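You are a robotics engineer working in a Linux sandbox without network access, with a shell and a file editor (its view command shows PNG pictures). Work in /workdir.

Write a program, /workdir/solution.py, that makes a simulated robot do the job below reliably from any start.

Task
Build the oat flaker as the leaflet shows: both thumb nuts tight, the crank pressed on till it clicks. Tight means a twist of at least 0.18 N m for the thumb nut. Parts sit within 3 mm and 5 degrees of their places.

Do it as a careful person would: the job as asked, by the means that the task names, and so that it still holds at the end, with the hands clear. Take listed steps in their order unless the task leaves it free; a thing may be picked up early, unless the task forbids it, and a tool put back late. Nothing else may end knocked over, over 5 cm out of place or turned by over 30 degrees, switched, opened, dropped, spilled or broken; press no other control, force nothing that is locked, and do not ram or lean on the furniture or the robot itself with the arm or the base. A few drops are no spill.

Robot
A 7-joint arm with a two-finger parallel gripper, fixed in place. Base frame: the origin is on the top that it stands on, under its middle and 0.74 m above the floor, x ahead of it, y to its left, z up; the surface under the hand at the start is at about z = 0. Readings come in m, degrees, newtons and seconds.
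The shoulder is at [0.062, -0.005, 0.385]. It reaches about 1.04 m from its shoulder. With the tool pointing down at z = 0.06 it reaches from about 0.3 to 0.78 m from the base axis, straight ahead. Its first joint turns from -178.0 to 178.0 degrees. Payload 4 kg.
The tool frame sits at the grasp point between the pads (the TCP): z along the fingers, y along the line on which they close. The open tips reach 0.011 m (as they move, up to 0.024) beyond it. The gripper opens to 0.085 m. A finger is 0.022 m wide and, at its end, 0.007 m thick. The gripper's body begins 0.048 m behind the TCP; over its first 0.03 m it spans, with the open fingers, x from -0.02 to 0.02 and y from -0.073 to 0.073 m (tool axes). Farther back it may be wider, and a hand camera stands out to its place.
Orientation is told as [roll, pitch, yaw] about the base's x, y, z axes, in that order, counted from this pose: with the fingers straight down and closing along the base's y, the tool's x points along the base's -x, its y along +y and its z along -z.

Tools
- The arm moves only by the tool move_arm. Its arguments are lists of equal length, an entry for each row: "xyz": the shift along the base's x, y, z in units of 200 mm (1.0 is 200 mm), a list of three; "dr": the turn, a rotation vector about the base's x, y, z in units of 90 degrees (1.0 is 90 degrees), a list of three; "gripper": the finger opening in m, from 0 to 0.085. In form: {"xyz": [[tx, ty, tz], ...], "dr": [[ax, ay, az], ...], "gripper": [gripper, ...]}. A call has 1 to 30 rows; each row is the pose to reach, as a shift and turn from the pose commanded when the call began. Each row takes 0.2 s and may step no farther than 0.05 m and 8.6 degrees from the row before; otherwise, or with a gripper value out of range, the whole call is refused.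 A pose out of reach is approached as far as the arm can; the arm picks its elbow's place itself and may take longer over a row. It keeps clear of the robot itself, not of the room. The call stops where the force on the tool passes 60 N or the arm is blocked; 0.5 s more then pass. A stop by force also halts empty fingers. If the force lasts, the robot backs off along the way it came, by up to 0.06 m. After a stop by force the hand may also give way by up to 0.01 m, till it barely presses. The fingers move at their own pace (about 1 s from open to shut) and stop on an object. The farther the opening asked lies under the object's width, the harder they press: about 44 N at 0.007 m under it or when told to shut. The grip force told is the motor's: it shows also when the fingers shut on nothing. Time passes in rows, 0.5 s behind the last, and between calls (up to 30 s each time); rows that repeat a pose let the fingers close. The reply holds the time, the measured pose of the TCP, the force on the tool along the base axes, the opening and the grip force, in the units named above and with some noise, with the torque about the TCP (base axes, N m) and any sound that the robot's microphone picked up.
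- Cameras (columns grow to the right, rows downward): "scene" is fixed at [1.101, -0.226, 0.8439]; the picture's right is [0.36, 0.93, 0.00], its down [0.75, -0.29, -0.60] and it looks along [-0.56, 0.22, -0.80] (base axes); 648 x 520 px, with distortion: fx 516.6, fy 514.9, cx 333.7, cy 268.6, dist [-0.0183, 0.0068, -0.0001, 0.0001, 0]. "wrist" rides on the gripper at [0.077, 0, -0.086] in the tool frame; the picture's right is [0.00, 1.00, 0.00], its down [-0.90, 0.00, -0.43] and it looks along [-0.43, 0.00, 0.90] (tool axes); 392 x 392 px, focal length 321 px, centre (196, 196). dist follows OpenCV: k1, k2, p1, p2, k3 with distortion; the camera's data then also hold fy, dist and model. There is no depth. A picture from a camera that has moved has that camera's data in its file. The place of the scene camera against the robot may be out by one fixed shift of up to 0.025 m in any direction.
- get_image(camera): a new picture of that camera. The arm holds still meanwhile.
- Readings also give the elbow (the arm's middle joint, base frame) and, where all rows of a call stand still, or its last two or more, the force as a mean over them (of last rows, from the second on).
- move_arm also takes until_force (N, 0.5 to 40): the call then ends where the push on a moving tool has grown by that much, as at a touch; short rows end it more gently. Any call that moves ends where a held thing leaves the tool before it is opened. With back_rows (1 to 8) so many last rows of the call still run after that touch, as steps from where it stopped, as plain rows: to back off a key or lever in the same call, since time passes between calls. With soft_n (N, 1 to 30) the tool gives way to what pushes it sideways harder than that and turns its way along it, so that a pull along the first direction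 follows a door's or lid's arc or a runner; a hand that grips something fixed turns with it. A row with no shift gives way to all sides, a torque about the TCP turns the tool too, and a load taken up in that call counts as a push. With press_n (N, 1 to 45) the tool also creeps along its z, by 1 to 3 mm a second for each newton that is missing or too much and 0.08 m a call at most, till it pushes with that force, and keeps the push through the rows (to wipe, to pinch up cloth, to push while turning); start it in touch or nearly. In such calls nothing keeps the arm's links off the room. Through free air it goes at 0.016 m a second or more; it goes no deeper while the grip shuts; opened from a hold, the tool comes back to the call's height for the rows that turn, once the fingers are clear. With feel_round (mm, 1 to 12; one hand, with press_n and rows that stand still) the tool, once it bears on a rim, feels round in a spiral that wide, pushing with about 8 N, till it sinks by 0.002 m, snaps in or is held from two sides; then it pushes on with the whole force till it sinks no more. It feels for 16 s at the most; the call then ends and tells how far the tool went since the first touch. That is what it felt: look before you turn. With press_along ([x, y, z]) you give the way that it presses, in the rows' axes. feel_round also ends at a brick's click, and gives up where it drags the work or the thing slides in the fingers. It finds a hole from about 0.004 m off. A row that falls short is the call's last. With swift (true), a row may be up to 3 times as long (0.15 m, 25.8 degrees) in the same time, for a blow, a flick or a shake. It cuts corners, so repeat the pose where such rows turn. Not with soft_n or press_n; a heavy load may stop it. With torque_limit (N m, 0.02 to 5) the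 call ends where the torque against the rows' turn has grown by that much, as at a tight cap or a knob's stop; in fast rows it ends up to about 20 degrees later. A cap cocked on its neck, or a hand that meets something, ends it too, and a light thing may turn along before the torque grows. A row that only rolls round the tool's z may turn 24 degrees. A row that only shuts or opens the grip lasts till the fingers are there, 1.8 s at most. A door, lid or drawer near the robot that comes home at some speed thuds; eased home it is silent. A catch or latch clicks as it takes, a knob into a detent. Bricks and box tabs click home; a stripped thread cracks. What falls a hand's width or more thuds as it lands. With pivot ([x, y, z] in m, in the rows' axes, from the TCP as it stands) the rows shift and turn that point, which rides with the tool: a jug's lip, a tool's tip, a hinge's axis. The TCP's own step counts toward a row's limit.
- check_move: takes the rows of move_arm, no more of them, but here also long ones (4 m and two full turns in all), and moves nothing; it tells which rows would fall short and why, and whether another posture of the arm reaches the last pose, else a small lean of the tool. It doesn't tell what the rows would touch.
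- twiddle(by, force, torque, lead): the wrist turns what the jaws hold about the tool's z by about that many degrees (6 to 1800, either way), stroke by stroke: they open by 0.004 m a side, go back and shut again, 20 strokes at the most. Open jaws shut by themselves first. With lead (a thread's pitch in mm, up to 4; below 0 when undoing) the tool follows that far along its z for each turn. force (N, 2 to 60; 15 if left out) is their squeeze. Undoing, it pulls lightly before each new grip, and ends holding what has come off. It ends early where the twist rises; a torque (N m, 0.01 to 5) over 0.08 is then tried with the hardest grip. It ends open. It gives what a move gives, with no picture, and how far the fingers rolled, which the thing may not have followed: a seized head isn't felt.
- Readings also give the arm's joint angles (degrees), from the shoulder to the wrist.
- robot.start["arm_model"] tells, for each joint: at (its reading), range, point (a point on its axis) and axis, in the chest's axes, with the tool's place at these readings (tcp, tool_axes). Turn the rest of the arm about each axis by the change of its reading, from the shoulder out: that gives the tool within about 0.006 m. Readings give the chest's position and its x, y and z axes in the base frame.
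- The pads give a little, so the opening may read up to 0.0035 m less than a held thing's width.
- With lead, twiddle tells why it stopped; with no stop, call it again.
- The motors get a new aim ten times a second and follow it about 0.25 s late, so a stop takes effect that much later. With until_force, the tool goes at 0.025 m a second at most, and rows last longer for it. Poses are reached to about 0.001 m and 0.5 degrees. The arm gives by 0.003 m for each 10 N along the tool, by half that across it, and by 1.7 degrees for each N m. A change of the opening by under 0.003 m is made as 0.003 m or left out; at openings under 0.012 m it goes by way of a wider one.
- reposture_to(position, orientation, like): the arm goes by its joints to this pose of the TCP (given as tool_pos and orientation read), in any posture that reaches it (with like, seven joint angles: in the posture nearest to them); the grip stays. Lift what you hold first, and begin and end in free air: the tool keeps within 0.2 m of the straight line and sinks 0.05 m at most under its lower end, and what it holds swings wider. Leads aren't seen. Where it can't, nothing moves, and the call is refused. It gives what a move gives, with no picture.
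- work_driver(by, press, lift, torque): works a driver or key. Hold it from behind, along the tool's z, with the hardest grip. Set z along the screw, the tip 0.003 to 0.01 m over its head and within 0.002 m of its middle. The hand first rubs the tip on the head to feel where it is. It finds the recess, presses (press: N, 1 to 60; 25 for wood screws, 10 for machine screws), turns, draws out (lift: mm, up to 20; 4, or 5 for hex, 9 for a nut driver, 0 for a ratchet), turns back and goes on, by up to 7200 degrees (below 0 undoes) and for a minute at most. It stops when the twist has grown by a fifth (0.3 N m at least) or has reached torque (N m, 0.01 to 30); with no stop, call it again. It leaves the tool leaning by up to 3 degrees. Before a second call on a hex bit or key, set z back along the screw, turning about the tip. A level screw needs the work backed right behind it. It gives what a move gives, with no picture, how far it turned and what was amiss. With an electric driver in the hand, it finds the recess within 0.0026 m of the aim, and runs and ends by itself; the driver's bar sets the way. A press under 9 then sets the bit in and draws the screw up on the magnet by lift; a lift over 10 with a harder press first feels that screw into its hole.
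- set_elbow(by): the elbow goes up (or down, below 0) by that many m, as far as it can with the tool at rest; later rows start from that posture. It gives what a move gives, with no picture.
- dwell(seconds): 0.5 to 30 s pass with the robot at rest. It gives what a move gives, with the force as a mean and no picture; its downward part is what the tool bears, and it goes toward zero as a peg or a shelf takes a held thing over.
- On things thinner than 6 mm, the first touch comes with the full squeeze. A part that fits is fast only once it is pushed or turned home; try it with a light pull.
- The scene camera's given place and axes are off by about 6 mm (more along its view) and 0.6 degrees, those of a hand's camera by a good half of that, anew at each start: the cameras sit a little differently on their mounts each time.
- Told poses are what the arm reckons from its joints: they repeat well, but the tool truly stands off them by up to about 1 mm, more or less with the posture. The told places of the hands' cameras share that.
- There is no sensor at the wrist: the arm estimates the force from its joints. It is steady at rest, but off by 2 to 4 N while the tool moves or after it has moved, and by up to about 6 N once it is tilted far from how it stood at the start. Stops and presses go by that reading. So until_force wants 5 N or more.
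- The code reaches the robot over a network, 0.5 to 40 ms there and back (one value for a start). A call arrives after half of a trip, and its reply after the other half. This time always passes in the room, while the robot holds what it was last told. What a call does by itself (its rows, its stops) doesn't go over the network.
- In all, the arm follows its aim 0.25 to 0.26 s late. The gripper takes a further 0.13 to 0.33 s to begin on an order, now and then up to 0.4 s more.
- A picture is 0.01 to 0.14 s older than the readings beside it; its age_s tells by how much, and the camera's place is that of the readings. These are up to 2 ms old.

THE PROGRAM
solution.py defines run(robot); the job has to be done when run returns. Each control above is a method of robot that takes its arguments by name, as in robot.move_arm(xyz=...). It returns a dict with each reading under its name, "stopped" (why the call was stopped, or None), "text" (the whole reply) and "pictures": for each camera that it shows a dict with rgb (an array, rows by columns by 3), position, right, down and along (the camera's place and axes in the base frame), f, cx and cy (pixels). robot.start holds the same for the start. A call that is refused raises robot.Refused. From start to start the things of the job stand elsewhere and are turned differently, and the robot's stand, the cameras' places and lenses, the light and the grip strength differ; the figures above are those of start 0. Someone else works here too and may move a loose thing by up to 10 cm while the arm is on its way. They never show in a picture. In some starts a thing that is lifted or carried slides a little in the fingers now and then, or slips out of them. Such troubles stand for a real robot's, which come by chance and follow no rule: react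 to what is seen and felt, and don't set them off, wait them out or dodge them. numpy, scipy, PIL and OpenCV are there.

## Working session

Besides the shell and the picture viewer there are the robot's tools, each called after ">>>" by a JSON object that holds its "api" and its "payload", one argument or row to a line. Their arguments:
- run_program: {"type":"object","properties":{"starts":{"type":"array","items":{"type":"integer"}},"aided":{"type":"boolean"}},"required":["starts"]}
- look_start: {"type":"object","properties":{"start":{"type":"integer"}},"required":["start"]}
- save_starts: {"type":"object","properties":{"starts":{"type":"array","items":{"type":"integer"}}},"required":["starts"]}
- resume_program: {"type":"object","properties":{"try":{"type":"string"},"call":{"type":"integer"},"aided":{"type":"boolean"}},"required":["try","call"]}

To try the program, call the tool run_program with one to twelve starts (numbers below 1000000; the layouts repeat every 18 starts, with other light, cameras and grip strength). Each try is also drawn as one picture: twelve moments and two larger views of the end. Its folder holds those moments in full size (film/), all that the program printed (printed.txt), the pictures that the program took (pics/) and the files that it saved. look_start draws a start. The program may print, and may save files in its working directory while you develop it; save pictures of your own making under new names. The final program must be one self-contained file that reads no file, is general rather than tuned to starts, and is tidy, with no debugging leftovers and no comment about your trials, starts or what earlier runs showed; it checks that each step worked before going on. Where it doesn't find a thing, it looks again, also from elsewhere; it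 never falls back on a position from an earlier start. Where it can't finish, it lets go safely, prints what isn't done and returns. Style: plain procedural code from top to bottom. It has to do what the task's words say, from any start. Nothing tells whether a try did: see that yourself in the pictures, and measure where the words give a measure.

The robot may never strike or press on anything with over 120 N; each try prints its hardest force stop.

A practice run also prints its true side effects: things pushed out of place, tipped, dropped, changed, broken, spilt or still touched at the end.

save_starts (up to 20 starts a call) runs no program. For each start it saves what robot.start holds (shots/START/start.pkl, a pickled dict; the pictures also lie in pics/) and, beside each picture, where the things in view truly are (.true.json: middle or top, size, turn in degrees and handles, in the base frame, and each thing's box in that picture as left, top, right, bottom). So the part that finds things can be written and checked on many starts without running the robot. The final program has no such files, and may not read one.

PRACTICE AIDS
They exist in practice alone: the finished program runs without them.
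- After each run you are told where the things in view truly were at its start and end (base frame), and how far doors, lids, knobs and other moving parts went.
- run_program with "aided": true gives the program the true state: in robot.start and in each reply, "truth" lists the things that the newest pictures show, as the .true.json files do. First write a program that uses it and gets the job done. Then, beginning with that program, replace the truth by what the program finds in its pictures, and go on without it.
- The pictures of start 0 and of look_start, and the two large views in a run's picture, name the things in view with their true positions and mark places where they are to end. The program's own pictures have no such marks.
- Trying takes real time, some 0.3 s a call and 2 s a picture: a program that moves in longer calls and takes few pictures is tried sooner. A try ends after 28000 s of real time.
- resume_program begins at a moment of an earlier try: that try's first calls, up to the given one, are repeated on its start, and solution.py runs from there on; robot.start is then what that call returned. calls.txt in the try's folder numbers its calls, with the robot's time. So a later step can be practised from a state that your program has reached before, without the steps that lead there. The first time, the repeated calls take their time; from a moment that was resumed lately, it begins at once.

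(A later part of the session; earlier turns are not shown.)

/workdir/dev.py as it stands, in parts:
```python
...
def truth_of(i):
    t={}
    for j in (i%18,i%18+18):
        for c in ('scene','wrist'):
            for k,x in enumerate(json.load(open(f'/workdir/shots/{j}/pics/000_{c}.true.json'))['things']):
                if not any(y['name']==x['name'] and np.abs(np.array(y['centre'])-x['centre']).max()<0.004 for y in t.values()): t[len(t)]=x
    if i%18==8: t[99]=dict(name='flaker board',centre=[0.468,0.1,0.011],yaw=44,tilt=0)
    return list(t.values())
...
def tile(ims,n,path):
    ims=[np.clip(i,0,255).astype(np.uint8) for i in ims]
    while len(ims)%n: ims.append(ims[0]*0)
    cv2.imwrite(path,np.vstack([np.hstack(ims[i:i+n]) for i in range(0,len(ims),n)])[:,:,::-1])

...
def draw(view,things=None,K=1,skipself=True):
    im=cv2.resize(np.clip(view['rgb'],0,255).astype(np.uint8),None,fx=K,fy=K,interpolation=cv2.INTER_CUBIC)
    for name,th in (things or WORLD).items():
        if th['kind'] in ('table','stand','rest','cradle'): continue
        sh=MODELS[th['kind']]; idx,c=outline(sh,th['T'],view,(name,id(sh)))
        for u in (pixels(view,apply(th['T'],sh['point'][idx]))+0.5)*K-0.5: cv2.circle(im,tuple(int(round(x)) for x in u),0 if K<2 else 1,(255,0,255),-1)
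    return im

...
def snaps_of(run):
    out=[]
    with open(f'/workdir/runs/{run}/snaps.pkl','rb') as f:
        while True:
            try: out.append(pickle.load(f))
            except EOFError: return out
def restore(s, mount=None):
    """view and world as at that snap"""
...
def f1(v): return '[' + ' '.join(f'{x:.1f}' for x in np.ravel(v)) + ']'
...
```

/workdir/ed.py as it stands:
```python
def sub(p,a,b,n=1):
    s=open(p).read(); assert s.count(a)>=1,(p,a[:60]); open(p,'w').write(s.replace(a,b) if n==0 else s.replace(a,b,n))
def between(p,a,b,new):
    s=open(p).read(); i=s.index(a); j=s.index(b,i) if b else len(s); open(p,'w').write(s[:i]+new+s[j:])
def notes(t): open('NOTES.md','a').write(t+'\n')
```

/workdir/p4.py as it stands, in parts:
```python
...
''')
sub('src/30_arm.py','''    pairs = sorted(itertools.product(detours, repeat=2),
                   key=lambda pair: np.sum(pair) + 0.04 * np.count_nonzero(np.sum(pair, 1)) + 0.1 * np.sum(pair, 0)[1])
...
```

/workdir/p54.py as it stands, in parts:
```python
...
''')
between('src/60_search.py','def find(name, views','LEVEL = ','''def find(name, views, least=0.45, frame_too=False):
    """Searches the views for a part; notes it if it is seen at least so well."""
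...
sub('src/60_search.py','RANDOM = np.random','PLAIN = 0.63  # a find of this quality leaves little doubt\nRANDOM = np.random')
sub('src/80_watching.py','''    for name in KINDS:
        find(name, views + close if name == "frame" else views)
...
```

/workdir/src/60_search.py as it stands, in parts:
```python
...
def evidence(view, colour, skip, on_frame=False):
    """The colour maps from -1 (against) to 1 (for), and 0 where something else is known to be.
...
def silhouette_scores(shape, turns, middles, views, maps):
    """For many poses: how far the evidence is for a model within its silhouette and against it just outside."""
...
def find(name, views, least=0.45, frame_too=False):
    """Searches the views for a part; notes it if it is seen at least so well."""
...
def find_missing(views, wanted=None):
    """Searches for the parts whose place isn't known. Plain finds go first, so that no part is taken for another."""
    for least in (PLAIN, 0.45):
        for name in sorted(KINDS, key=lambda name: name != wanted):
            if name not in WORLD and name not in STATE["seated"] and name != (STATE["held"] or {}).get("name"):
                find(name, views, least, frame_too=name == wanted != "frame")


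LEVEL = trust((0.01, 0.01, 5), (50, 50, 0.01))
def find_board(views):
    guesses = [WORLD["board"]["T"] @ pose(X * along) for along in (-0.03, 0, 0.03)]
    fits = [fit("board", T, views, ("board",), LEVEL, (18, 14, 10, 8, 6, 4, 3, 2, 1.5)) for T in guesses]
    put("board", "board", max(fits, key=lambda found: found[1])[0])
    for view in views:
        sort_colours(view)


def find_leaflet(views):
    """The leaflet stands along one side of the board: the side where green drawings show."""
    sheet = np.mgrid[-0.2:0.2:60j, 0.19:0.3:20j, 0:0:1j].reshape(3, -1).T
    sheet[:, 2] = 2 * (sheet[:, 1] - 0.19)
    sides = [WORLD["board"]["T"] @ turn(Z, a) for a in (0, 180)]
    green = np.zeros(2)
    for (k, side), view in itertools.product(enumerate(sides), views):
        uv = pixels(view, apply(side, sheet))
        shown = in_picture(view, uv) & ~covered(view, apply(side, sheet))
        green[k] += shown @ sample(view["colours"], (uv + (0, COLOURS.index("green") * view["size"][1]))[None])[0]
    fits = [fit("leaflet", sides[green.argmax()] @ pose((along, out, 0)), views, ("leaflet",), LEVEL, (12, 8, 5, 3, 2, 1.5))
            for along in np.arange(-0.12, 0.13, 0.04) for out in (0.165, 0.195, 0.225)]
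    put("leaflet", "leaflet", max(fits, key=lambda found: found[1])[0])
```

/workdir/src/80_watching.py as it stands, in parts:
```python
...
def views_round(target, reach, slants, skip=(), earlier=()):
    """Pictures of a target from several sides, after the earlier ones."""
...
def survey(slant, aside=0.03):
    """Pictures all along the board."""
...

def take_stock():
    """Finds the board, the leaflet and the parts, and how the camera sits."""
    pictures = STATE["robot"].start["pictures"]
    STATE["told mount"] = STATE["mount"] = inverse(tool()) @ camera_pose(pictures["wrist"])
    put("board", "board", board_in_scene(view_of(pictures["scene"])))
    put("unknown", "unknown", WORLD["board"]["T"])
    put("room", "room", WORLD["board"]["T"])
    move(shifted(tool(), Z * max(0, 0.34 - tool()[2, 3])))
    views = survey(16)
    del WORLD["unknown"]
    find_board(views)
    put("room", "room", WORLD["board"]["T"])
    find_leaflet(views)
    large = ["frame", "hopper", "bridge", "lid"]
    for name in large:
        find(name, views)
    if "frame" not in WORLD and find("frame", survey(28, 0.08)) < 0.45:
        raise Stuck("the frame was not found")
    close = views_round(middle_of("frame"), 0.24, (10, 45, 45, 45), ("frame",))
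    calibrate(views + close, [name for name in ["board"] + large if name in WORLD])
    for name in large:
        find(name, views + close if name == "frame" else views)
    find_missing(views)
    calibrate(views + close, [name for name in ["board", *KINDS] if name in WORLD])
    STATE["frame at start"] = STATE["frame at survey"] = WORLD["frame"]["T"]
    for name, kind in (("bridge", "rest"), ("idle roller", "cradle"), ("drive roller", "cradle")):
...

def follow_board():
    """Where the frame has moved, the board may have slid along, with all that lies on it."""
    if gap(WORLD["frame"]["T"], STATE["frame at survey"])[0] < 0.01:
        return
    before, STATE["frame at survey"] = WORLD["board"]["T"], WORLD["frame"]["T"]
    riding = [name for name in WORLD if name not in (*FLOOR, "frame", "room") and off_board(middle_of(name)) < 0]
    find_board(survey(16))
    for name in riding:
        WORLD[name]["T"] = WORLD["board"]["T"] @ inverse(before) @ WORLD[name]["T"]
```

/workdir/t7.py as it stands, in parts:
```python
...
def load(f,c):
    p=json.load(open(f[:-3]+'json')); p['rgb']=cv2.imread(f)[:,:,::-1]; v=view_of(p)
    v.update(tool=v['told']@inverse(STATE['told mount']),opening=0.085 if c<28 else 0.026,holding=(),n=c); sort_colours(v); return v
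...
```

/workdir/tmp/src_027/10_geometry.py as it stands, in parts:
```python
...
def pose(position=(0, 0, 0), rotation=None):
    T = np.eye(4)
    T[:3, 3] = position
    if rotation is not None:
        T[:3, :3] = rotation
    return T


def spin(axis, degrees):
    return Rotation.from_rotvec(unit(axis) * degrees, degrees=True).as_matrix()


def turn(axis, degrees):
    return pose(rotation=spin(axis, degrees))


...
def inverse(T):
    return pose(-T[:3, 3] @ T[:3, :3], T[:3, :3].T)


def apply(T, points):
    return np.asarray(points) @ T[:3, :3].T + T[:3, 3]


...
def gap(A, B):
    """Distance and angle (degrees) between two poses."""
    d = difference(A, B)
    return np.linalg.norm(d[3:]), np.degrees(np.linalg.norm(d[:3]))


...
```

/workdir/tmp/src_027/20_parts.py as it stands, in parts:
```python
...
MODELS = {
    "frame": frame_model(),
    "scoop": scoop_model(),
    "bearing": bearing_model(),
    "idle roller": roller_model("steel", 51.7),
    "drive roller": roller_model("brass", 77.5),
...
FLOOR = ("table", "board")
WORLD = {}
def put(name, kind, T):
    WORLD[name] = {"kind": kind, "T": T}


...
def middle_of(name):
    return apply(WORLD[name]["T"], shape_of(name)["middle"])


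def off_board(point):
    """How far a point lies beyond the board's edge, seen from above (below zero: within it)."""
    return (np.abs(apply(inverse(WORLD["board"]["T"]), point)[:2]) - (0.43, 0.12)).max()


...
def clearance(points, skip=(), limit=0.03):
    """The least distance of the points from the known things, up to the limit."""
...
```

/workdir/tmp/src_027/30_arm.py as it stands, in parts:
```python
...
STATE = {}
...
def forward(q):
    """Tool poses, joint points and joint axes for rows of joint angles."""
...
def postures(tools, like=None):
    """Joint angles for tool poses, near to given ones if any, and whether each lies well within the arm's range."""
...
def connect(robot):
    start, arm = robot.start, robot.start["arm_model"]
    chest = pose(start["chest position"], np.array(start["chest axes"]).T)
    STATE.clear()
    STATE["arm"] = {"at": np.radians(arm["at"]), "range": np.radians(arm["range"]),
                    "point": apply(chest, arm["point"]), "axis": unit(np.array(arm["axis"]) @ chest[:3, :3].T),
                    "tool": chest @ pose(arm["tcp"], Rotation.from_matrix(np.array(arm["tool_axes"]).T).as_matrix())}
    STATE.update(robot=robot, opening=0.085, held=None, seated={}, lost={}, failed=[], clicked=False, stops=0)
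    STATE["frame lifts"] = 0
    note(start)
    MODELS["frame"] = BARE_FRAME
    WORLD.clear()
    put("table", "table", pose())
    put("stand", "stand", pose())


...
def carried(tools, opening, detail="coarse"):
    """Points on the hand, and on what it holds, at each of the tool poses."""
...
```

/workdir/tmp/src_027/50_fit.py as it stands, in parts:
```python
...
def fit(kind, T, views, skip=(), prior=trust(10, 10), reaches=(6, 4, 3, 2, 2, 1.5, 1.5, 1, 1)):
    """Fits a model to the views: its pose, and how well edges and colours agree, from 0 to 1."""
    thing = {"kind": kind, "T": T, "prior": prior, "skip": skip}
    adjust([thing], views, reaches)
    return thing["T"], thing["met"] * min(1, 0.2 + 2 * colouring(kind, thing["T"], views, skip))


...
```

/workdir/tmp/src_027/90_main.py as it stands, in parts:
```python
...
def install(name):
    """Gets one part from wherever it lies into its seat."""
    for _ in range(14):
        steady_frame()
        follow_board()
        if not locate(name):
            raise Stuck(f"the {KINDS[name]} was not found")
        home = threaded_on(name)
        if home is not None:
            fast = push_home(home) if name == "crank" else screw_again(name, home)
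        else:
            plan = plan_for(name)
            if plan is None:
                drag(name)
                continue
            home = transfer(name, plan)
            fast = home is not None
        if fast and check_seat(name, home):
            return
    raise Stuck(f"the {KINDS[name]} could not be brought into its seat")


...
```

View /workdir/tmp/v.png

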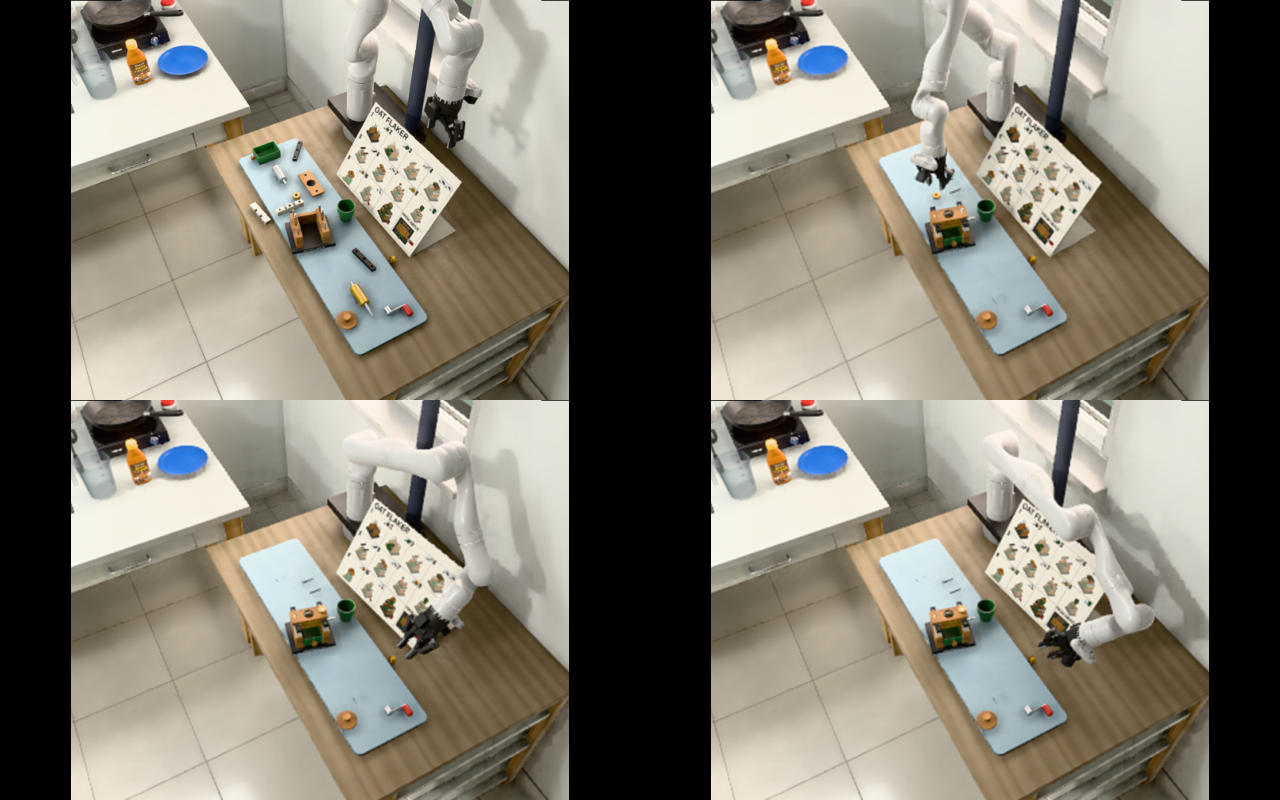

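```bash
cd /workdir && cat > t45.py <<'E'
exec(open('dev.py').read())
S=snaps_of('027_start57')
s=[s for s in S if s['n']>495][0]; restore(s)
print([ (t['centre'],t['yaw'],t.get('size')) for t in truth_of(57) if 'leaf' in t['name']], f1(1e3*middle_of('leaflet')), np.degrees(np.arctan2(*WORLD['leaflet']['T'][1::-1,0])))
B=inverse(WORLD['board']['T']); 
print('leaflet in board',f1(1e3*(B@WORLD['leaflet']['T'])[:3,3]),f1((B@WORLD['leaflet']['T'])[:3,0]),'base',f1(1e3*B[:3,3]))
for s in S:
    if 485<s['n']<600:
        T=s['tool']; q,ok=postures(T); P=forward(q)[1][0]
        L=inverse(WORLD['leaflet']['T'])
        print(s['n'],'tool',f1(1e3*apply(L,T[:3,3])),'wrist',f1(1e3*apply(L,P[5])),'elbow',f1(1e3*apply(L,P[3])),'q',f1(np.degrees(q)),'hand %.0f'%(1e3*clearance(carried(T,0.039),limit=0.2)))
E
python t45.py; sed -n 305,312p runs/027_start57/log.txt | cut -c1-400; ls runs/027_start57/pics | wc -l;  cat runs/027_start57/printed.txt | tail -3
```

```text
[([0.127, 0.353, 0.133], 94.0, [0.42, 0.193, 0.265])] [127.4 271.7 132.5] 93.74888630634204
leaflet in board [-71.3 173.9 -0.0] [1.0 0.1 0.0] base [-349.6 397.3 -0.0]
487 tool [300.7 -39.1 70.2] wrist [381.3 -44.4 369.0] elbow [112.0 43.4 505.5] q [74.4 73.3 0.1 42.4 4.0 78.9 -95.7] hand 27
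490 tool [272.5 -87.0 68.8] wrist [163.6 -183.5 342.0] elbow [10.3 -61.5 587.9] q [53.3 61.1 -0.0 80.4 -43.0 43.0 -140.0] hand 21
492 tool [287.2 -87.3 69.1] wrist [272.8 -294.3 298.7] elbow [44.8 -101.2 396.7] q [52.2 88.4 0.0 19.8 -32.6 99.0 -89.6] hand 21
496 tool [258.4 -25.6 66.2] wrist [267.7 115.1 341.7] elbow [90.7 131.0 601.1] q [86.5 59.1 0.0 86.5 43.4 41.4 -41.5] hand 24
499 tool [292.0 -18.1 62.8] wrist [447.9 117.5 293.2] elbow [151.7 138.1 396.5] q [88.5 88.4 0.0 20.8 29.4 101.0 -30.7] hand 26
505 tool [249.0 -54.4 71.2] wrist [193.9 6.9 369.5] elbow [47.5 68.5 640.8] q [74.8 52.5 3.2 97.2 15.7 17.2 32.3] hand 26
508 tool [258.5 -76.2 71.2] wrist [248.1 -222.2 343.9] elbow [41.9 -68.1 524.4] q [55.5 70.6 0.0 54.4 -24.1 73.2 15.2] hand 23
512 tool [290.2 -23.9 66.9] wrist [446.4 113.7 296.0] elbow [151.3 135.8 402.1] q [88.2 87.6 0.0 22.1 30.0 100.5 -10.7] hand 30
515 tool [271.8 -49.4 77.3] wrist [211.9 -102.5 376.2] elbow [32.9 -3.5 615.1] q [62.9 56.8 -0.0 82.6 -23.4 38.3 -64.9] hand 31
519 tool [245.0 -39.4 66.7] wrist [37.8 -25.8 296.3] elbow [23.2 -23.7 610.3] q [59.3 57.6 -0.0 120.0 32.1 -40.0 -131.9] hand 19
524 tool [281.5 -84.9 74.2] wrist [267.5 -291.3 304.4] elbow [43.5 -101.1 416.3] q [52.1 85.7 0.0 25.1 -32.2 96.7 -67.8] hand 25
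529 tool [292.4 -14.8 59.1] wrist [303.0 129.6 332.7] elbow [105.5 141.6 577.0] q [88.4 62.8 0.0 78.2 40.4 46.2 -159.0] hand 23
533 tool [254.6 -36.4 70.5] wrist [110.0 -26.0 343.9] elbow [-1.1 -24.3 638.0] q [56.9 53.2 -11.5 109.4 26.2 -7.8 -108.6] hand 26
537 tool [281.7 -70.7 76.0] wrist [271.7 -215.6 349.3] elbow [52.2 -61.2 513.1] q [57.2 72.2 0.0 49.2 -24.1 75.9 -67.7] hand 27
539 tool [287.2 -39.4 74.6] wrist [367.8 -45.0 373.4] elbow [105.6 42.5 523.2] q [74.0 70.8 0.1 47.7 4.1 76.2 -55.2] hand 29
541 tool [294.4 -15.4 57.0] wrist [450.4 120.4 287.2] elbow [152.1 139.9 384.6] q [88.8 90.0 0.0 18.0 29.5 102.2 -50.5] hand 21
544 tool [271.2 -45.8 75.9] wrist [280.8 99.0 349.2] elbow [90.7 121.6 598.6] q [85.0 59.5 0.0 83.0 42.7 43.5 41.6] hand 27
547 tool [282.5 -17.3 73.7] wrist [300.1 135.6 342.2] elbow [101.3 145.8 585.6] q [89.0 61.5 0.0 79.2 41.5 48.6 57.8] hand 19
553 tool [246.6 -56.4 70.3] wrist [193.7 8.0 368.4] elbow [48.5 70.1 640.3] q [75.2 52.6 3.5 97.4 17.2 17.3 31.4] hand 27
555 tool [254.1 -75.1 70.3] wrist [108.3 -65.6 343.1] elbow [11.1 -9.1 636.8] q [60.2 53.2 -0.1 105.9 73.7 -14.1 63.4] hand 22
559 tool [259.8 -86.5 69.2] wrist [244.5 -293.6 298.7] elbow [34.8 -106.8 440.0] q [50.7 82.5 0.0 34.3 -31.6 92.4 -3.8] hand 21
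561 tool [266.9 -66.4 76.4] wrist [318.1 -128.6 375.3] elbow [76.9 -7.9 536.9] q [65.6 68.8 -0.1 52.1 -5.8 73.1 16.5] hand 24
563 tool [279.9 -39.4 75.4] wrist [390.0 55.3 348.7] elbow [125.7 100.0 513.0] q [82.7 72.3 0.0 49.2 22.1 77.7 8.5] hand 24
566 tool [267.5 -62.3 76.8] wrist [158.2 -159.2 349.7] elbow [9.8 -48.1 603.6] q [54.9 58.7 -0.0 85.2 -45.5 40.7 -58.4] hand 27
571 tool [292.4 -14.4 59.5] wrist [301.3 130.3 332.9] elbow [104.9 142.0 578.2] q [88.5 62.6 0.0 78.6 40.8 45.7 -159.4] hand 23
575 tool [255.2 -36.6 69.2] wrist [110.2 -27.3 342.5] elbow [-1.3 -26.5 636.4] q [56.6 53.4 -11.7 109.2 26.8 -7.8 -109.1] hand 26
579 tool [282.3 -70.2 76.0] wrist [272.8 -215.5 349.1] elbow [52.7 -61.0 512.1] q [57.3 72.4 0.0 48.9 -24.0 76.1 -67.7] hand 27
581 tool [286.5 -39.3 74.6] wrist [365.0 -45.9 373.9] elbow [104.2 41.9 526.1] q [73.9 70.4 0.1 48.6 3.9 75.4 -55.5] hand 29
583 tool [295.1 -14.7 57.4] wrist [450.5 121.5 287.9] elbow [152.1 140.5 385.3] q [88.9 89.9 0.0 18.1 29.5 102.1 -50.5] hand 22
588 tool [280.1 -31.0 72.0] wrist [292.7 175.7 302.1] elbow [115.1 171.6 561.4] q [93.0 65.2 0.0 80.4 56.2 53.5 44.5] hand 15
591 tool [276.6 -55.8 82.0] wrist [277.1 -56.6 391.5] elbow [60.9 31.5 602.1] q [70.0 58.9 -0.0 73.2 -0.1 48.1 109.2] hand 37
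597 tool [275.6 -57.0 71.1] wrist [274.8 -56.8 380.6] elbow [63.5 29.6 596.7] q [69.9 59.7 0.0 73.7 -0.0 46.4 109.6] hand 27
1049s #496    recognise nut 2 q=0.75 ('[263.7 558.2 12.8]', 'up [-5.7 -8.2 0.0]')
1049s #496    way round margin 0.16 views 4 turned 1 up [-5.7 -8.2 0.0]
1067s #501    reposture_to stopped: the arm was blocked (hand on something outside); the commanded F [-2.3, 2.3, -2.6] w 0.0389 {'the wrist leant on something, up to 64 N': '', 'hardest press of base, trunk or arm so far': '61 N', 'stops so far': 1}
1071s #501    travel failed
1071s #501    recognise nut 2 q=0.76 ('[263.7 558.1 12.9]', 'up [-4.2 -9.1 0.0]')
1071s #501    way round margin 0.18 views 5 turned 0 up [-4.2 -9.1 0.0]
1071s #501   locate nut 2 True turn[60.1 1.8 -0.7] shift[-0.2 -0.1 0.1] ERR[-1.7 -0.2 -0.2] tilt 90/90
1071s #501   plan nut 2 cost 11.0 x2 w25 G[0.0 -15.5 23.3] dir[0.0 8.7 -5.0] tilts 30,60 open 39 0s
438
The oat flaker is built.
```

```bash
cd /workdir && python - <<'E'
from ed import *
notes("cause in 57: find_leaflet 81mm off along its length (local optimum)")
E
cat > t46.py <<'E'
exec(open('dev.py').read())
for run in sorted(os.path.basename(p) for p in glob.glob('runs/02[567]_*')):
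    S=[]
    with open(f'runs/{run}/snaps.pkl','rb') as f:
        while len(S)<14: S.append(pickle.load(f))
    restore(S[-1]); t=[t for t in truth_of(int(run[9:])) if 'leaf' in t['name']]
    T=WORLD['leaflet']['T']; B=WORLD['board']['T']; B=B@turn(Z,180*(apply(inverse(B),middle_of('leaflet'))[1]<0))
    print(run[:3]+run[9:],int(run[9:])%18,*(('err',f1(1e3*(middle_of('leaflet')-t[0]['centre'])@T[:3,:3]),'%.1f'%((np.degrees(np.arctan2(T[1,0],T[0,0]))-t[0]['yaw']+90)%180-90),'true in board',f1(1e3*apply(inverse(B),np.array(t[0]['centre']))[:2]),'%.0f'%((t[0]['yaw']-np.degrees(np.arctan2(B[1,0],B[0,0]))+90)%180-90)) if t else ('no truth',f1(1e3*apply(inverse(B),middle_of('leaflet'))[:2]))))
E
python t46.py
```

```text
0250 0 err [-5.6 -1.6 -0.5] 0.2 true in board [-17.8 282.4] -3
0251 1 err [-1.4 -1.2 -0.5] 0.1 true in board [24.3 267.7] 2
02510 10 err [-1.9 -1.3 -0.5] 0.4 true in board [-37.4 275.8] 2
02511 11 err [0.5 6.4 -0.5] 0.4 true in board [15.1 277.4] -0
02513 13 err [-1.1 6.0 -0.5] 0.4 true in board [-15.2 282.8] 3
02516 16 err [3.2 -0.0 -0.5] 0.3 true in board [-9.2 276.6] 1
0252 2 err [3.2 1.6 -0.5] 0.4 true in board [26.8 263.3] 0
0253 3 err [-2.7 -0.0 -0.5] 0.3 true in board [3.4 271.6] 4
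0255 5 err [-0.7 -1.7 -0.5] -0.3 true in board [72.0 267.5] 5
0256 6 err [-5.0 3.2 -0.5] -0.7 true in board [32.9 281.3] 2
0257 7 err [2.0 0.7 -0.5] 0.3 true in board [23.7 279.9] 0
0258 8 err [-0.2 6.7 -0.5] 0.6 true in board [-1.1 287.5] 1
02638 2 err [4.0 -2.8 -0.5] -0.1 true in board [27.2 264.2] 0
02640 4 err [-3.2 0.0 -0.5] -0.2 true in board [-40.0 280.2] 4
02641 5 err [1.1 4.0 -0.5] -0.2 true in board [74.1 268.8] 5
02642 6 err [1.4 1.5 -0.5] -0.1 true in board [32.0 281.0] 2
02645 9 err [-0.6 -2.0 -0.5] -0.2 true in board [64.1 281.0] 0
02646 10 err [-1.3 6.9 -0.5] 0.0 true in board [-37.5 273.4] 2
02647 11 err [-4.0 -0.3 -0.5] -0.2 true in board [11.7 278.3] -0
02648 12 no truth [-37.0 279.0]
02649 13 err [1.6 2.1 -0.5] -0.1 true in board [-13.2 281.8] 3
02650 14 err [-0.9 1.9 -0.5] -0.7 true in board [0.5 280.5] 0
02652 16 err [2.4 2.4 -0.5] 0.1 true in board [-10.4 277.2] 1
02653 17 no truth [-96.9 265.9]
02754 0 err [2.6 4.3 -0.5] 0.6 true in board [-19.8 280.7] -3
02756 2 err [-3.2 1.1 -0.5] -0.2 true in board [27.0 264.4] 0
02757 3 err [-81.2 4.9 -0.5] -0.3 true in board [3.6 270.7] 4
02758 4 err [0.0 4.7 -0.5] -0.3 true in board [-41.6 280.8] 4
02759 5 err [1.1 0.4 -0.5] -0.3 true in board [71.8 268.8] 5
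02760 6 err [-1.9 6.0 -0.5] -0.8 true in board [30.7 281.7] 2
02763 9 err [0.6 1.7 -0.5] -0.0 true in board [65.9 282.7] 0
02765 11 err [-1.9 0.6 -0.5] 0.1 true in board [13.4 277.0] -0
02766 12 no truth [-33.2 275.8]
02767 13 err [3.8 1.9 -0.5] -0.2 true in board [-15.5 283.8] 3
02768 14 err [4.4 0.3 -0.5] -0.3 true in board [-1.1 280.0] 0
02770 16 err [3.6 -2.3 -0.5] -0.3 true in board [-10.3 277.1] 1
```

```bash
cd /workdir && cat > t47.py <<'E'
exec(open('dev.py').read())
import sys
run=sys.argv[1]; S=[]
with open(f'runs/{run}/snaps.pkl','rb') as f:
    while len(S)<14: S.append(pickle.load(f))
V=[restore(dict(s,world=S[0]['world'],mount=S[0]['mount'],seated={},held=None)) for s in S[:7]]
del WORLD['unknown']; find_board(V)
B=WORLD['board']['T']; B=B@turn(Z,180*(apply(inverse(B),S[-1]['world']['leaflet']['T'][:3,3])[1]<0))
for along in np.arange(-0.12,0.13,0.04):
    for out in (0.165,0.195,0.225):
        T,q=fit('leaflet',B@pose((along,out,0)),V,('leaflet',),LEVEL,(12,8,5,3,2,1.5)); print(f1(1e3*apply(inverse(B),T[:3,3])[:2]),'%.2f'%q,end=' | ')
    print()
put('leaflet','leaflet',S[-1]['world']['leaflet']['T'])
ims=[draw(v,{'leaflet':WORLD['leaflet']},2)[::1,::1] for v in V]; ims=[cv2.resize(i,(392,392),interpolation=cv2.INTER_AREA) for i in ims]
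sc=cv2.imread(sorted(glob.glob(f'runs/{run}/pics/*scene.png'))[0])[:,:,::-1]; ims.append(cv2.resize(sc,(392,392)))
tile(ims,4,'tmp/v.png')
E
python t47.py 027_start57
```

```text
[-111.7 169.0] 0.48 | [-115.4 185.8] 0.27 | [-120.8 224.5] 0.23 | 
[-77.3 171.6] 0.49 | [-89.3 185.3] 0.29 | [-85.9 224.8] 0.18 | 
[-28.7 174.9] 0.40 | [-30.8 186.3] 0.28 | [-34.7 223.2] 0.24 | 
[7.1 176.0] 0.42 | [4.3 183.5] 0.39 | [5.5 224.1] 0.29 | 
[35.0 178.1] 0.33 | [42.2 185.8] 0.29 | [37.7 224.4] 0.21 | 
[76.8 180.0] 0.31 | [92.0 184.5] 0.32 | [89.8 224.0] 0.24 | 
[114.2 181.2] 0.36 | [123.6 185.7] 0.28 | [121.9 223.3] 0.24 | 
```

View /workdir/tmp/v.png

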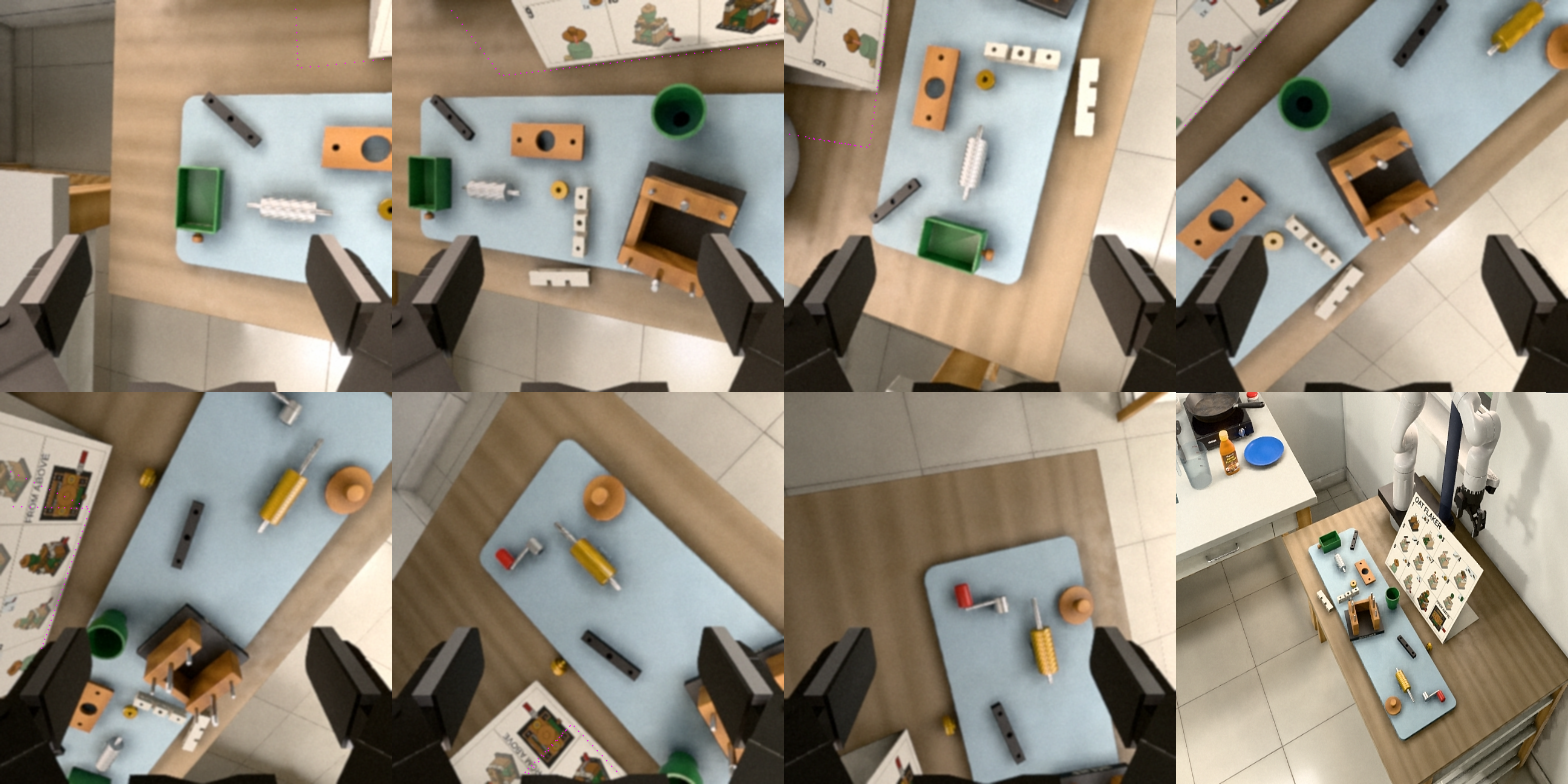

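```bash
cd /workdir && cat > p56.py <<'E'
from ed import *
between('src/60_search.py','''    fits = [fit("leaflet", sides''',None,'''    shape, maps = MODELS["leaflet"], [evidence(view, "white", ("leaflet",)) for view in views]

    def scores(poses):
        return silhouette_scores(shape, poses[:, :3, :3], poses[:, :3, :3] @ shape["middle"] + poses[:, :3, 3], views, maps)

    guesses = np.array([sides[green.argmax()] @ pose((along, out, 0), spin(Z, yaw)) for yaw in range(-6, 7, 3)
                        for along in np.arange(-0.15, 0.151, 0.01) for out in np.arange(0.15, 0.231, 0.01)])
    poses, met = zip(*[fit("leaflet", T, views, ("leaflet",), LEVEL, (12, 8, 5, 3, 2, 1.5))
                       for T in guesses[np.argsort(-scores(guesses))[:12]]])
    put("leaflet", "leaflet", poses[np.argmax(scores(np.array(poses)) + 0.5 * np.array(met))])
''')
E
python p56.py; cat > t48.py <<'E'
exec(open('dev.py').read())
import sys
for run in sorted(os.path.basename(p) for p in glob.glob('runs/02[567]_*'))[int(sys.argv[1])::2]:
    S=[]
    with open(f'runs/{run}/snaps.pkl','rb') as f:
        while len(S)<8: S.append(pickle.load(f))
    STATE.pop('board tones',None); n=sum('unknown' in s['world'] for s in S)
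    V=[restore(dict(s,world=S[0]['world'],mount=S[0]['mount'],seated={},held=None)) for s in S[:n]]
    del WORLD['unknown']; find_board(V); t0=time.time(); find_leaflet(V)
    t=[t for t in truth_of(int(run[9:])) if 'leaf' in t['name']]
    T=WORLD['leaflet']['T']; B=WORLD['board']['T']; B=B@turn(Z,180*(apply(inverse(B),middle_of('leaflet'))[1]<0))
    print(run[:3]+run[9:],int(run[9:])%18,'%.0fs'%(time.time()-t0),*((f1(1e3*((middle_of('leaflet')-t[0]['centre'])@T[:3,:3])[:2]),'%.1f'%((np.degrees(np.arctan2(T[1,0],T[0,0]))-t[0]['yaw']+90)%180-90)) if t else ('no truth',f1(1e3*apply(inverse(B),middle_of('leaflet'))[:2]))),end=' | ',flush=True)
E
(python t48.py 0 > tmp/a0.txt & python t48.py 1 > tmp/a1.txt; wait); cat tmp/a0.txt tmp/a1.txt
```

```text
0250 0 1s [-5.5 -1.6] 0.2 | 02510 10 1s [-2.1 -1.3] 0.4 | 02513 13 1s [-1.2 6.0] 0.4 | 0252 2 1s [2.7 1.3] 0.2 | 0255 5 1s [-1.1 -1.7] -0.3 | 0257 7 1s [-10.3 0.6] 0.3 | 02638 2 1s [4.0 -2.8] -0.1 | 02641 5 1s [0.9 4.0] -0.2 | 02645 9 1s [-0.6 -2.0] -0.2 | 02647 11 1s [-4.0 -0.3] -0.2 | 02649 13 1s [1.6 2.0] -0.2 | 02652 16 1s [2.2 2.4] 0.1 | 02754 0 1s [1.9 4.3] 0.6 | 02757 3 1s [-0.9 4.6] -0.6 | 02759 5 1s [1.1 0.4] -0.3 | 02763 9 1s [0.6 1.7] -0.0 | 02766 12 1s no truth [-48.2 278.8] | 02768 14 1s [4.4 0.3] -0.3 | 0251 1 1s [-1.4 -1.2] 0.1 | 02511 11 1s [1.7 6.7] 0.4 | 02516 16 1s [3.3 0.7] 0.1 | 0253 3 1s [-2.3 1.0] -0.1 | 0256 6 1s [-18.4 2.0] -1.5 | 0258 8 1s [-1.1 6.8] 0.6 | 02640 4 1s [-3.4 -0.0] -0.2 | 02642 6 1s [-0.0 1.5] -0.1 | 02646 10 1s [-1.3 6.9] 0.0 | 02648 12 1s no truth [-40.3 280.2] | 02650 14 1s [-1.5 1.8] -0.7 | 02653 17 1s no truth [-99.0 266.8] | 02756 2 1s [-3.1 1.1] -0.2 | 02758 4 1s [-0.1 4.6] -0.3 | 02760 6 1s [-1.6 6.0] -0.8 | 02765 11 1s [-2.1 0.6] 0.1 | 02767 13 1s [3.6 1.8] -0.2 | 02770 16 1s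 [3.5 -2.2] -0.3 | 
```

```bash
cd /workdir && cat > p57.py <<'E'
from ed import *
between('src/60_search.py','''    poses, met = zip(*[fit("leaflet"''',None,'''    poses, met = zip(*[fit("leaflet", T @ pose(along * X), views, ("leaflet",), LEVEL, (12, 8, 5, 3, 2, 1.5))
                       for T in guesses[np.argsort(-scores(guesses))[:5]] for along in (-0.024, -0.012, 0, 0.012, 0.024)])
    put("leaflet", "leaflet", poses[np.argmax(scores(np.array(poses)) + met)])
''')
between('src/80_watching.py','def follow_board():',None,'''def follow_board():
    """Where the frame has moved, the board may have slid along, with all that lies on it.

    After the arm has met something, board and leaflet are looked for anew as well."""
    if gap(WORLD["frame"]["T"], STATE["frame at survey"])[0] < 0.01 and STATE["stops"] == STATE["stops at survey"]:
        return
    before, STATE["frame at survey"] = WORLD["board"]["T"], WORLD["frame"]["T"]
    riding = [name for name in WORLD if name not in (*FLOOR, "frame", "room") and off_board(middle_of(name)) < 0]
    views = survey(16)
    STATE["stops at survey"] = STATE["stops"]
    if len(views) > 4:
        find_board(views)
        find_leaflet(views)
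    for name in riding:
        WORLD[name]["T"] = WORLD["board"]["T"] @ inverse(before) @ WORLD[name]["T"]
''')
sub('src/30_arm.py','''    STATE["frame lifts"] = 0
''','''    STATE["frame lifts"] = STATE["stops at survey"] = 0
''')
E
python p57.py; (python t48.py 0 > tmp/a0.txt & python t48.py 1 > tmp/a1.txt; wait); cat tmp/a0.txt tmp/a1.txt; grep -h "stopped: \(the\|stopped\)" runs/02[567]_*/log.txt | grep -v "changed by\|it sank\|held thing left\|twist" | cut -d'#' -f2 | cut -c4-110 | sed 's/row [0-9]*//; s/ F \[.*//' | sort | uniq -c | sort -rn | head
```

```text
0250 0 2s [-5.6 -1.6] 0.2 | 02510 10 2s [-2.1 -1.3] 0.4 | 02513 13 2s [-1.2 6.0] 0.4 | 0252 2 2s [2.7 1.3] 0.2 | 0255 5 2s [-1.1 -1.7] -0.3 | 0257 7 2s [1.2 0.7] 0.2 | 02638 2 2s [4.0 -2.9] -0.1 | 02641 5 2s [0.9 4.0] -0.2 | 02645 9 2s [-0.6 -2.0] -0.2 | 02647 11 2s [-3.9 -0.4] -0.1 | 02649 13 2s [1.6 2.0] -0.2 | 02652 16 2s [2.0 2.4] 0.1 | 02754 0 2s [2.0 4.3] 0.6 | 02757 3 2s [6.4 4.1] -0.7 | 02759 5 1s [1.1 0.4] -0.3 | 02763 9 2s [0.6 1.7] -0.0 | 02766 12 2s no truth [-40.5 278.5] | 02768 14 2s [4.6 0.4] -0.3 | 0251 1 2s [-1.5 -1.2] 0.1 | 02511 11 2s [1.9 6.9] 0.3 | 02516 16 2s [3.3 0.6] 0.1 | 0253 3 2s [-2.0 1.6] -0.4 | 0256 6 2s [-11.0 5.6] -3.9 | 0258 8 1s [-0.0 6.7] 0.6 | 02640 4 2s [-3.6 -0.0] -0.2 | 02642 6 2s [1.2 1.5] -0.1 | 02646 10 2s [-1.1 6.9] 0.0 | 02648 12 2s no truth [-40.3 280.2] | 02650 14 2s [-1.4 1.8] -0.7 | 02653 17 2s no truth [-99.0 266.7] | 02756 2 2s [-3.1 1.1] -0.2 | 02758 4 2s [-0.6 4.7] -0.3 | 02760 6 2s [-2.0 6.1] -0.8 | 02765 11 2s [-2.0 0.6] 0.1 | 02767 13 2s [3.7 1.9] -0.2 | 02770 16 2s [3.5 -2.1] -0.3 |       2     move_arm stopped: stopped in : the arm was blocked; the commanded pose is n
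      1     reposture_to stopped: the arm was blocked (hand on something outside); the commanded
      1     move_arm stopped: stopped in : the arm was blocked (hand on something outsi
```

```bash
cd /workdir && cat > p58.py <<'E'
from ed import *
sub('src/80_watching.py','''    for name in large:
        find(name, views + close if name == "frame" else views)
    find_missing(views)
''','''    find_leaflet(views + leaflet_views())
    for name in large:
        find(name, views + close if name == "frame" else views)
    find_missing(views)
''')
sub('src/80_watching.py','''def take_stock():''','''def leaflet_views():
    """Pictures of the leaflet's two ends, from well above it."""
    ends = apply(WORLD["leaflet"]["T"], [(-0.2, 0.03, 0.05), (0.2, 0.03, 0.05)])
    return [view for end in ends for view in views_round(end, 0.45, (20,), ("leaflet",))]


def take_stock():''')
sub('src/80_watching.py','''        find_leaflet(views)
    for name in riding''','''        find_leaflet(views + leaflet_views())
    for name in riding''')
notes("find_leaflet: dense silhouette search + views of its ends; follow_board also after a bump")
E
python p58.py; W=150 V="get_image\|let_go\|feel left [01]\|moved\|hardest" bash lg.sh 027_start63 "INSTALL nut 2" 75
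```

```text
814s #366 INSTALL nut 2
821s #370    recognise nut 2 q=1.00 ('[737.9 278.1 21.0]', 'up [0.0 -0.0 10.0]')
821s #370    way round margin 0.61 views 2 turned 0 up [0.0 -0.0 10.0]
821s #370   locate nut 2 True turn[-1.8 -0.2 -0.9] shift[-1.1 -0.6 -0.6] ERR[-0.1 -1.0 0.0] tilt 0/0
821s #370   plan nut 2 cost 7.4 x2 w25 G[0.0 -5.0 27.6] dir[0.0 2.6 -9.7] tilts 15,15 open 39 0s
834s #379    grip q=0.81 turn[-0.0 -0.0 -0.0] shift[1.0 -0.1 -0.0] ERR[-0.8 1.7 0.2] tilt 0/0
834s #379   take nut 2 True w 0.0257 F 29.2
835s #381    grip q=0.79 turn[-0.0 -0.0 -0.0] shift[-0.1 -0.1 -0.0] ERR[-1.3 0.9 -0.2] tilt 0/0
842s #386   set_down True
847s #390    recognise nut 2 q=0.98 ('[611.7 188.3 21.0]', 'up [0.0 0.0 10.0]')
847s #390    way round margin 0.62 views 2 turned 0 up [0.0 0.0 10.0]
847s #390   locate nut 2 True turn[0.3 -0.1 90.6] shift[-0.4 -0.8 -0.6] ERR[-0.3 -0.7 -0.0] tilt 0/0
847s #390   plan nut 2 cost 3.6 x1 w25 G[0.0 0.0 28.3] dir[0.0 0.0 -10.0] tilts 0,0 open 39 0s
855s #396    move_arm row 5: the held thing left the tool; the commanded  F [-1.1, -0.1, -0.2] w 0.0 {}
860s #398   take nut 2 False w 0.0402 F 0.1
863s #402    recognise nut 2 q=0.91 ('[592.6 219.1 20.7]', 'up [0.0 0.0 10.0]')
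863s #402    way round margin 0.40 views 2 turned 180 up [-0.0 0.0 -10.0]
867s #406    recognise nut 2 q=0.98 ('[590.9 218.3 21.0]', 'up [-0.0 0.0 -10.0]')
867s #406    way round margin 0.64 views 2 turned 1 up [0.0 0.0 -10.0]
867s #406   locate nut 2 True turn[63.8 168.2 0.3] shift[-21.0 30.3 13.8] ERR[-0.1 -0.7 -0.0] tilt 180/180
867s #406   plan nut 2 cost 19.4 x3 w25 G[0.0 -15.5 -9.5] dir[0.0 8.7 5.0] tilts 60,30 open 39 1s
885s #415    grip q=0.83 turn[0.0 -0.0 0.0] shift[1.0 -0.0 0.0] ERR[-0.5 0.6 -1.3] tilt 180/180
885s #415   take nut 2 True w 0.0261 F 29.5
896s #420    grip q=0.79 turn[0.0 -0.0 0.0] shift[-0.0 -0.1 0.0] ERR[-0.1 1.4 -0.5] tilt 90/90
902s #425   set_down True
907s #429    recognise nut 2 q=0.88 ('[611.9 188.2 27.2]', 'up [0.0 -10.0 0.0]')
907s #429    way round margin 0.27 views 2 turned 5 up [0.9 -10.0 -0.0]
907s #429   locate nut 2 True turn[2.4 -4.2 -0.1] shift[-0.5 -0.5 -0.5] ERR[-0.1 -0.8 -0.2] tilt 90/90
907s #429   plan nut 2 cost 10.7 x2 w25 G[0.0 -15.5 23.3] dir[0.0 8.7 -5.0] tilts 30,60 open 39 0s
925s #437    grip q=0.80 turn[-0.0 -0.0 -0.0] shift[0.5 -0.1 -0.0] ERR[-1.4 -0.9 0.3] tilt 91/90
925s #437   take nut 2 True w 0.0261 F 28.5
930s #440    reposture_to stopped: the held thing left the tool; the commanded pose is now the me F [0.1, 1.6, 1.3] w 0.0 {}
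932s #440    travel failed
932s #440   set_down False
932s #440   put_aside None
944s #446    recognise nut 2 q=0.94 ('[605.0 170.9 20.6]', 'up [-0.0 -0.0 10.0]')
950s #450    recognise nut 2 q=0.99 ('[604.8 170.1 21.0]', 'up [0.0 0.0 -10.0]')
950s #450    way round margin 0.55 views 2 turned 0 up [0.0 -0.0 -10.0]
950s #450   locate nut 2 True  ERR[-0.1 -0.9 0.0] tilt 180/180
950s #450   plan nut 2 cost 19.5 x3 w25 G[0.0 -15.5 -9.5] dir[0.0 8.7 5.0] tilts 60,30 open 39 1s
970s #461    grip q=0.80 turn[-0.0 -0.0 -0.0] shift[0.9 -0.1 0.0] ERR[0.1 1.1 -1.2] tilt 179/180
970s #461   take nut 2 True w 0.0254 F 29.2
980s #465    grip q=0.79 turn[0.0 -0.0 0.0] shift[-0.1 -0.0 0.0] ERR[0.2 1.8 -1.0] tilt 90/90
987s #470   set_down True
991s #474    recognise nut 2 q=0.90 ('[611.1 188.0 27.0]', 'up [0.0 -10.0 -0.0]')
991s #474    way round margin 0.31 views 2 turned 5 up [-0.9 -10.0 -0.0]
991s #474   locate nut 2 True turn[-2.6 4.5 0.3] shift[-1.5 -0.6 -0.3] ERR[0.1 -1.0 -0.3] tilt 90/90
991s #474   plan nut 2 cost 11.6 x2 w25 G[0.0 -15.5 23.3] dir[0.0 8.7 -5.0] tilts 30,60 open 39 1s
1009s #482    grip q=0.81 turn[-0.0 -0.0 -0.0] shift[0.1 -0.1 -0.0] ERR[-0.9 -0.6 0.6] tilt 90/90
1009s #482   take nut 2 True w 0.0257 F 28.4
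1016s #486    grip q=0.87 turn[-0.0 0.0 -0.0] shift[0.4 -0.1 -0.0] ERR[-0.4 -0.1 -0.2] tilt 0/3
1023s #491   set_down True
1030s #496    recognise nut 2 q=0.97 ('[612.4 187.6 21.7]', 'up [-0.0 -0.0 10.0]')
1030s #496    way round margin 0.57 views 2 turned 0 up [0.0 -0.0 10.0]
1030s #496   locate nut 2 True turn[0.1 -0.0 -0.6] shift[-0.2 -0.7 -0.7] ERR[-0.6 -0.5 0.0] tilt 0/0
1030s #496   plan nut 2 cost 3.6 x1 w25 G[0.0 0.0 28.3] dir[0.0 0.0 -10.0] tilts 0,0 open 39 0s
1044s #503    grip q=0.84 turn[-0.0 -0.0 0.0] shift[0.9 -0.1 -0.0] ERR[-0.9 0.9 0.2] tilt 0/0
1044s #503   take nut 2 True w 0.0261 F 28.7
1044s #504    move_arm row 4: the held thing left the tool; the commanded  F [0.4, -0.1, 1.4] w 0.0 {}
1045s #504    travel failed
1045s #504   bring_to_seat False
1045s #504   put_aside None
1049s #508    frame True turn[0.0 -0.0 0.1] shift[0.0 0.3 -0.0] ERR[-0.1 0.8 -0.7] tilt 0/0
1049s #508   locate_frame None
1059s #514    recognise nut 2 q=0.93 ('[530.9 167.9 20.6]', 'up [0.0 -0.0 10.0]')
1064s #518    recognise nut 2 q=0.95 ('[530.5 166.9 21.0]', 'up [-0.0 0.0 -10.0]')
1064s #518    way round margin 0.50 views 2 turned 1 up [-0.0 0.0 -10.0]
1064s #518   locate nut 2 True  ERR[-0.5 -1.1 -0.0] tilt 180/180
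1064s #518   plan nut 2 cost 20.4 x3 w25 G[0.0 -15.5 -9.5] dir[0.0 8.7 5.0] tilts 60,30 open 39 1s
1081s #527    grip q=0.84 turn[0.0 -0.0 0.0] shift[1.3 -0.1 0.0] ERR[0.5 -0.2 -1.1] tilt 180/180
1081s #527   take nut 2 True w 0.0257 F 28.6
1092s #530    grip q=0.83 turn[0.0 -0.0 0.0] shift[-0.2 -0.0 0.0] ERR[0.9 1.8 -0.5] tilt 90/90
1099s #535   set_down True
1104s #539    recognise nut 2 q=0.91 ('[612.5 189.3 27.1]', 'up [0.0 -10.0 0.0]')
1104s #539    way round margin 0.29 views 2 turned 5 up [-0.9 -10.0 0.0]
```

```bash
cd /workdir && sed -i 's/for _ in range(14):/for _ in range(24):/' src/90_main.py && grep -n "MAX_TRIES" dev_log.py | cut -c1-220; cat both.sh; bash both.sh t1.py > tmp/t1.txt 2>&1; grep -c . tmp/t1.txt; grep -o "^[0-9]* \|[a-z]*[0-9.]*(\*\*[^)]*)\|\*\*[a-z 12]*MISSING" tmp/t1.txt | tr '\n' ' '; python - <<'E'
import re,numpy as np
t=open('/workdir/tmp/t1.txt').read()
c=[float(x) for l in t.split('\n') if 'close:' in l for x in re.findall(r'[a-z](\d\.\d\d)',l)]
print('\nclose',len(c),np.mean(c),sorted(c)[:10])
E
```

```text
78:_TRIES = [0]; MAX_TRIES = 10
82:    if _TRIES[0] > MAX_TRIES: raise TooMany
(timeout 570 python $1 'range(0,18,2)' > tmp/o1 2>&1 & timeout 570 python $1 'range(1,18,2)' > tmp/o2 2>&1; wait); cat tmp/o1 tmp/o2
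54
0    nut0.84(**0mm 26/35**)   2      4      6      8      10      12      14      16    nut0.68(**1mm 0/180**)   1      3      5      7      9      11    nut0.91(**5mm 90/90**)   13    nut0.84(**2mm 31/39**)   15      17      
close 61 0.8565573770491802 [0.44, 0.72, 0.75, 0.75, 0.75, 0.77, 0.78, 0.79, 0.79, 0.8]
```

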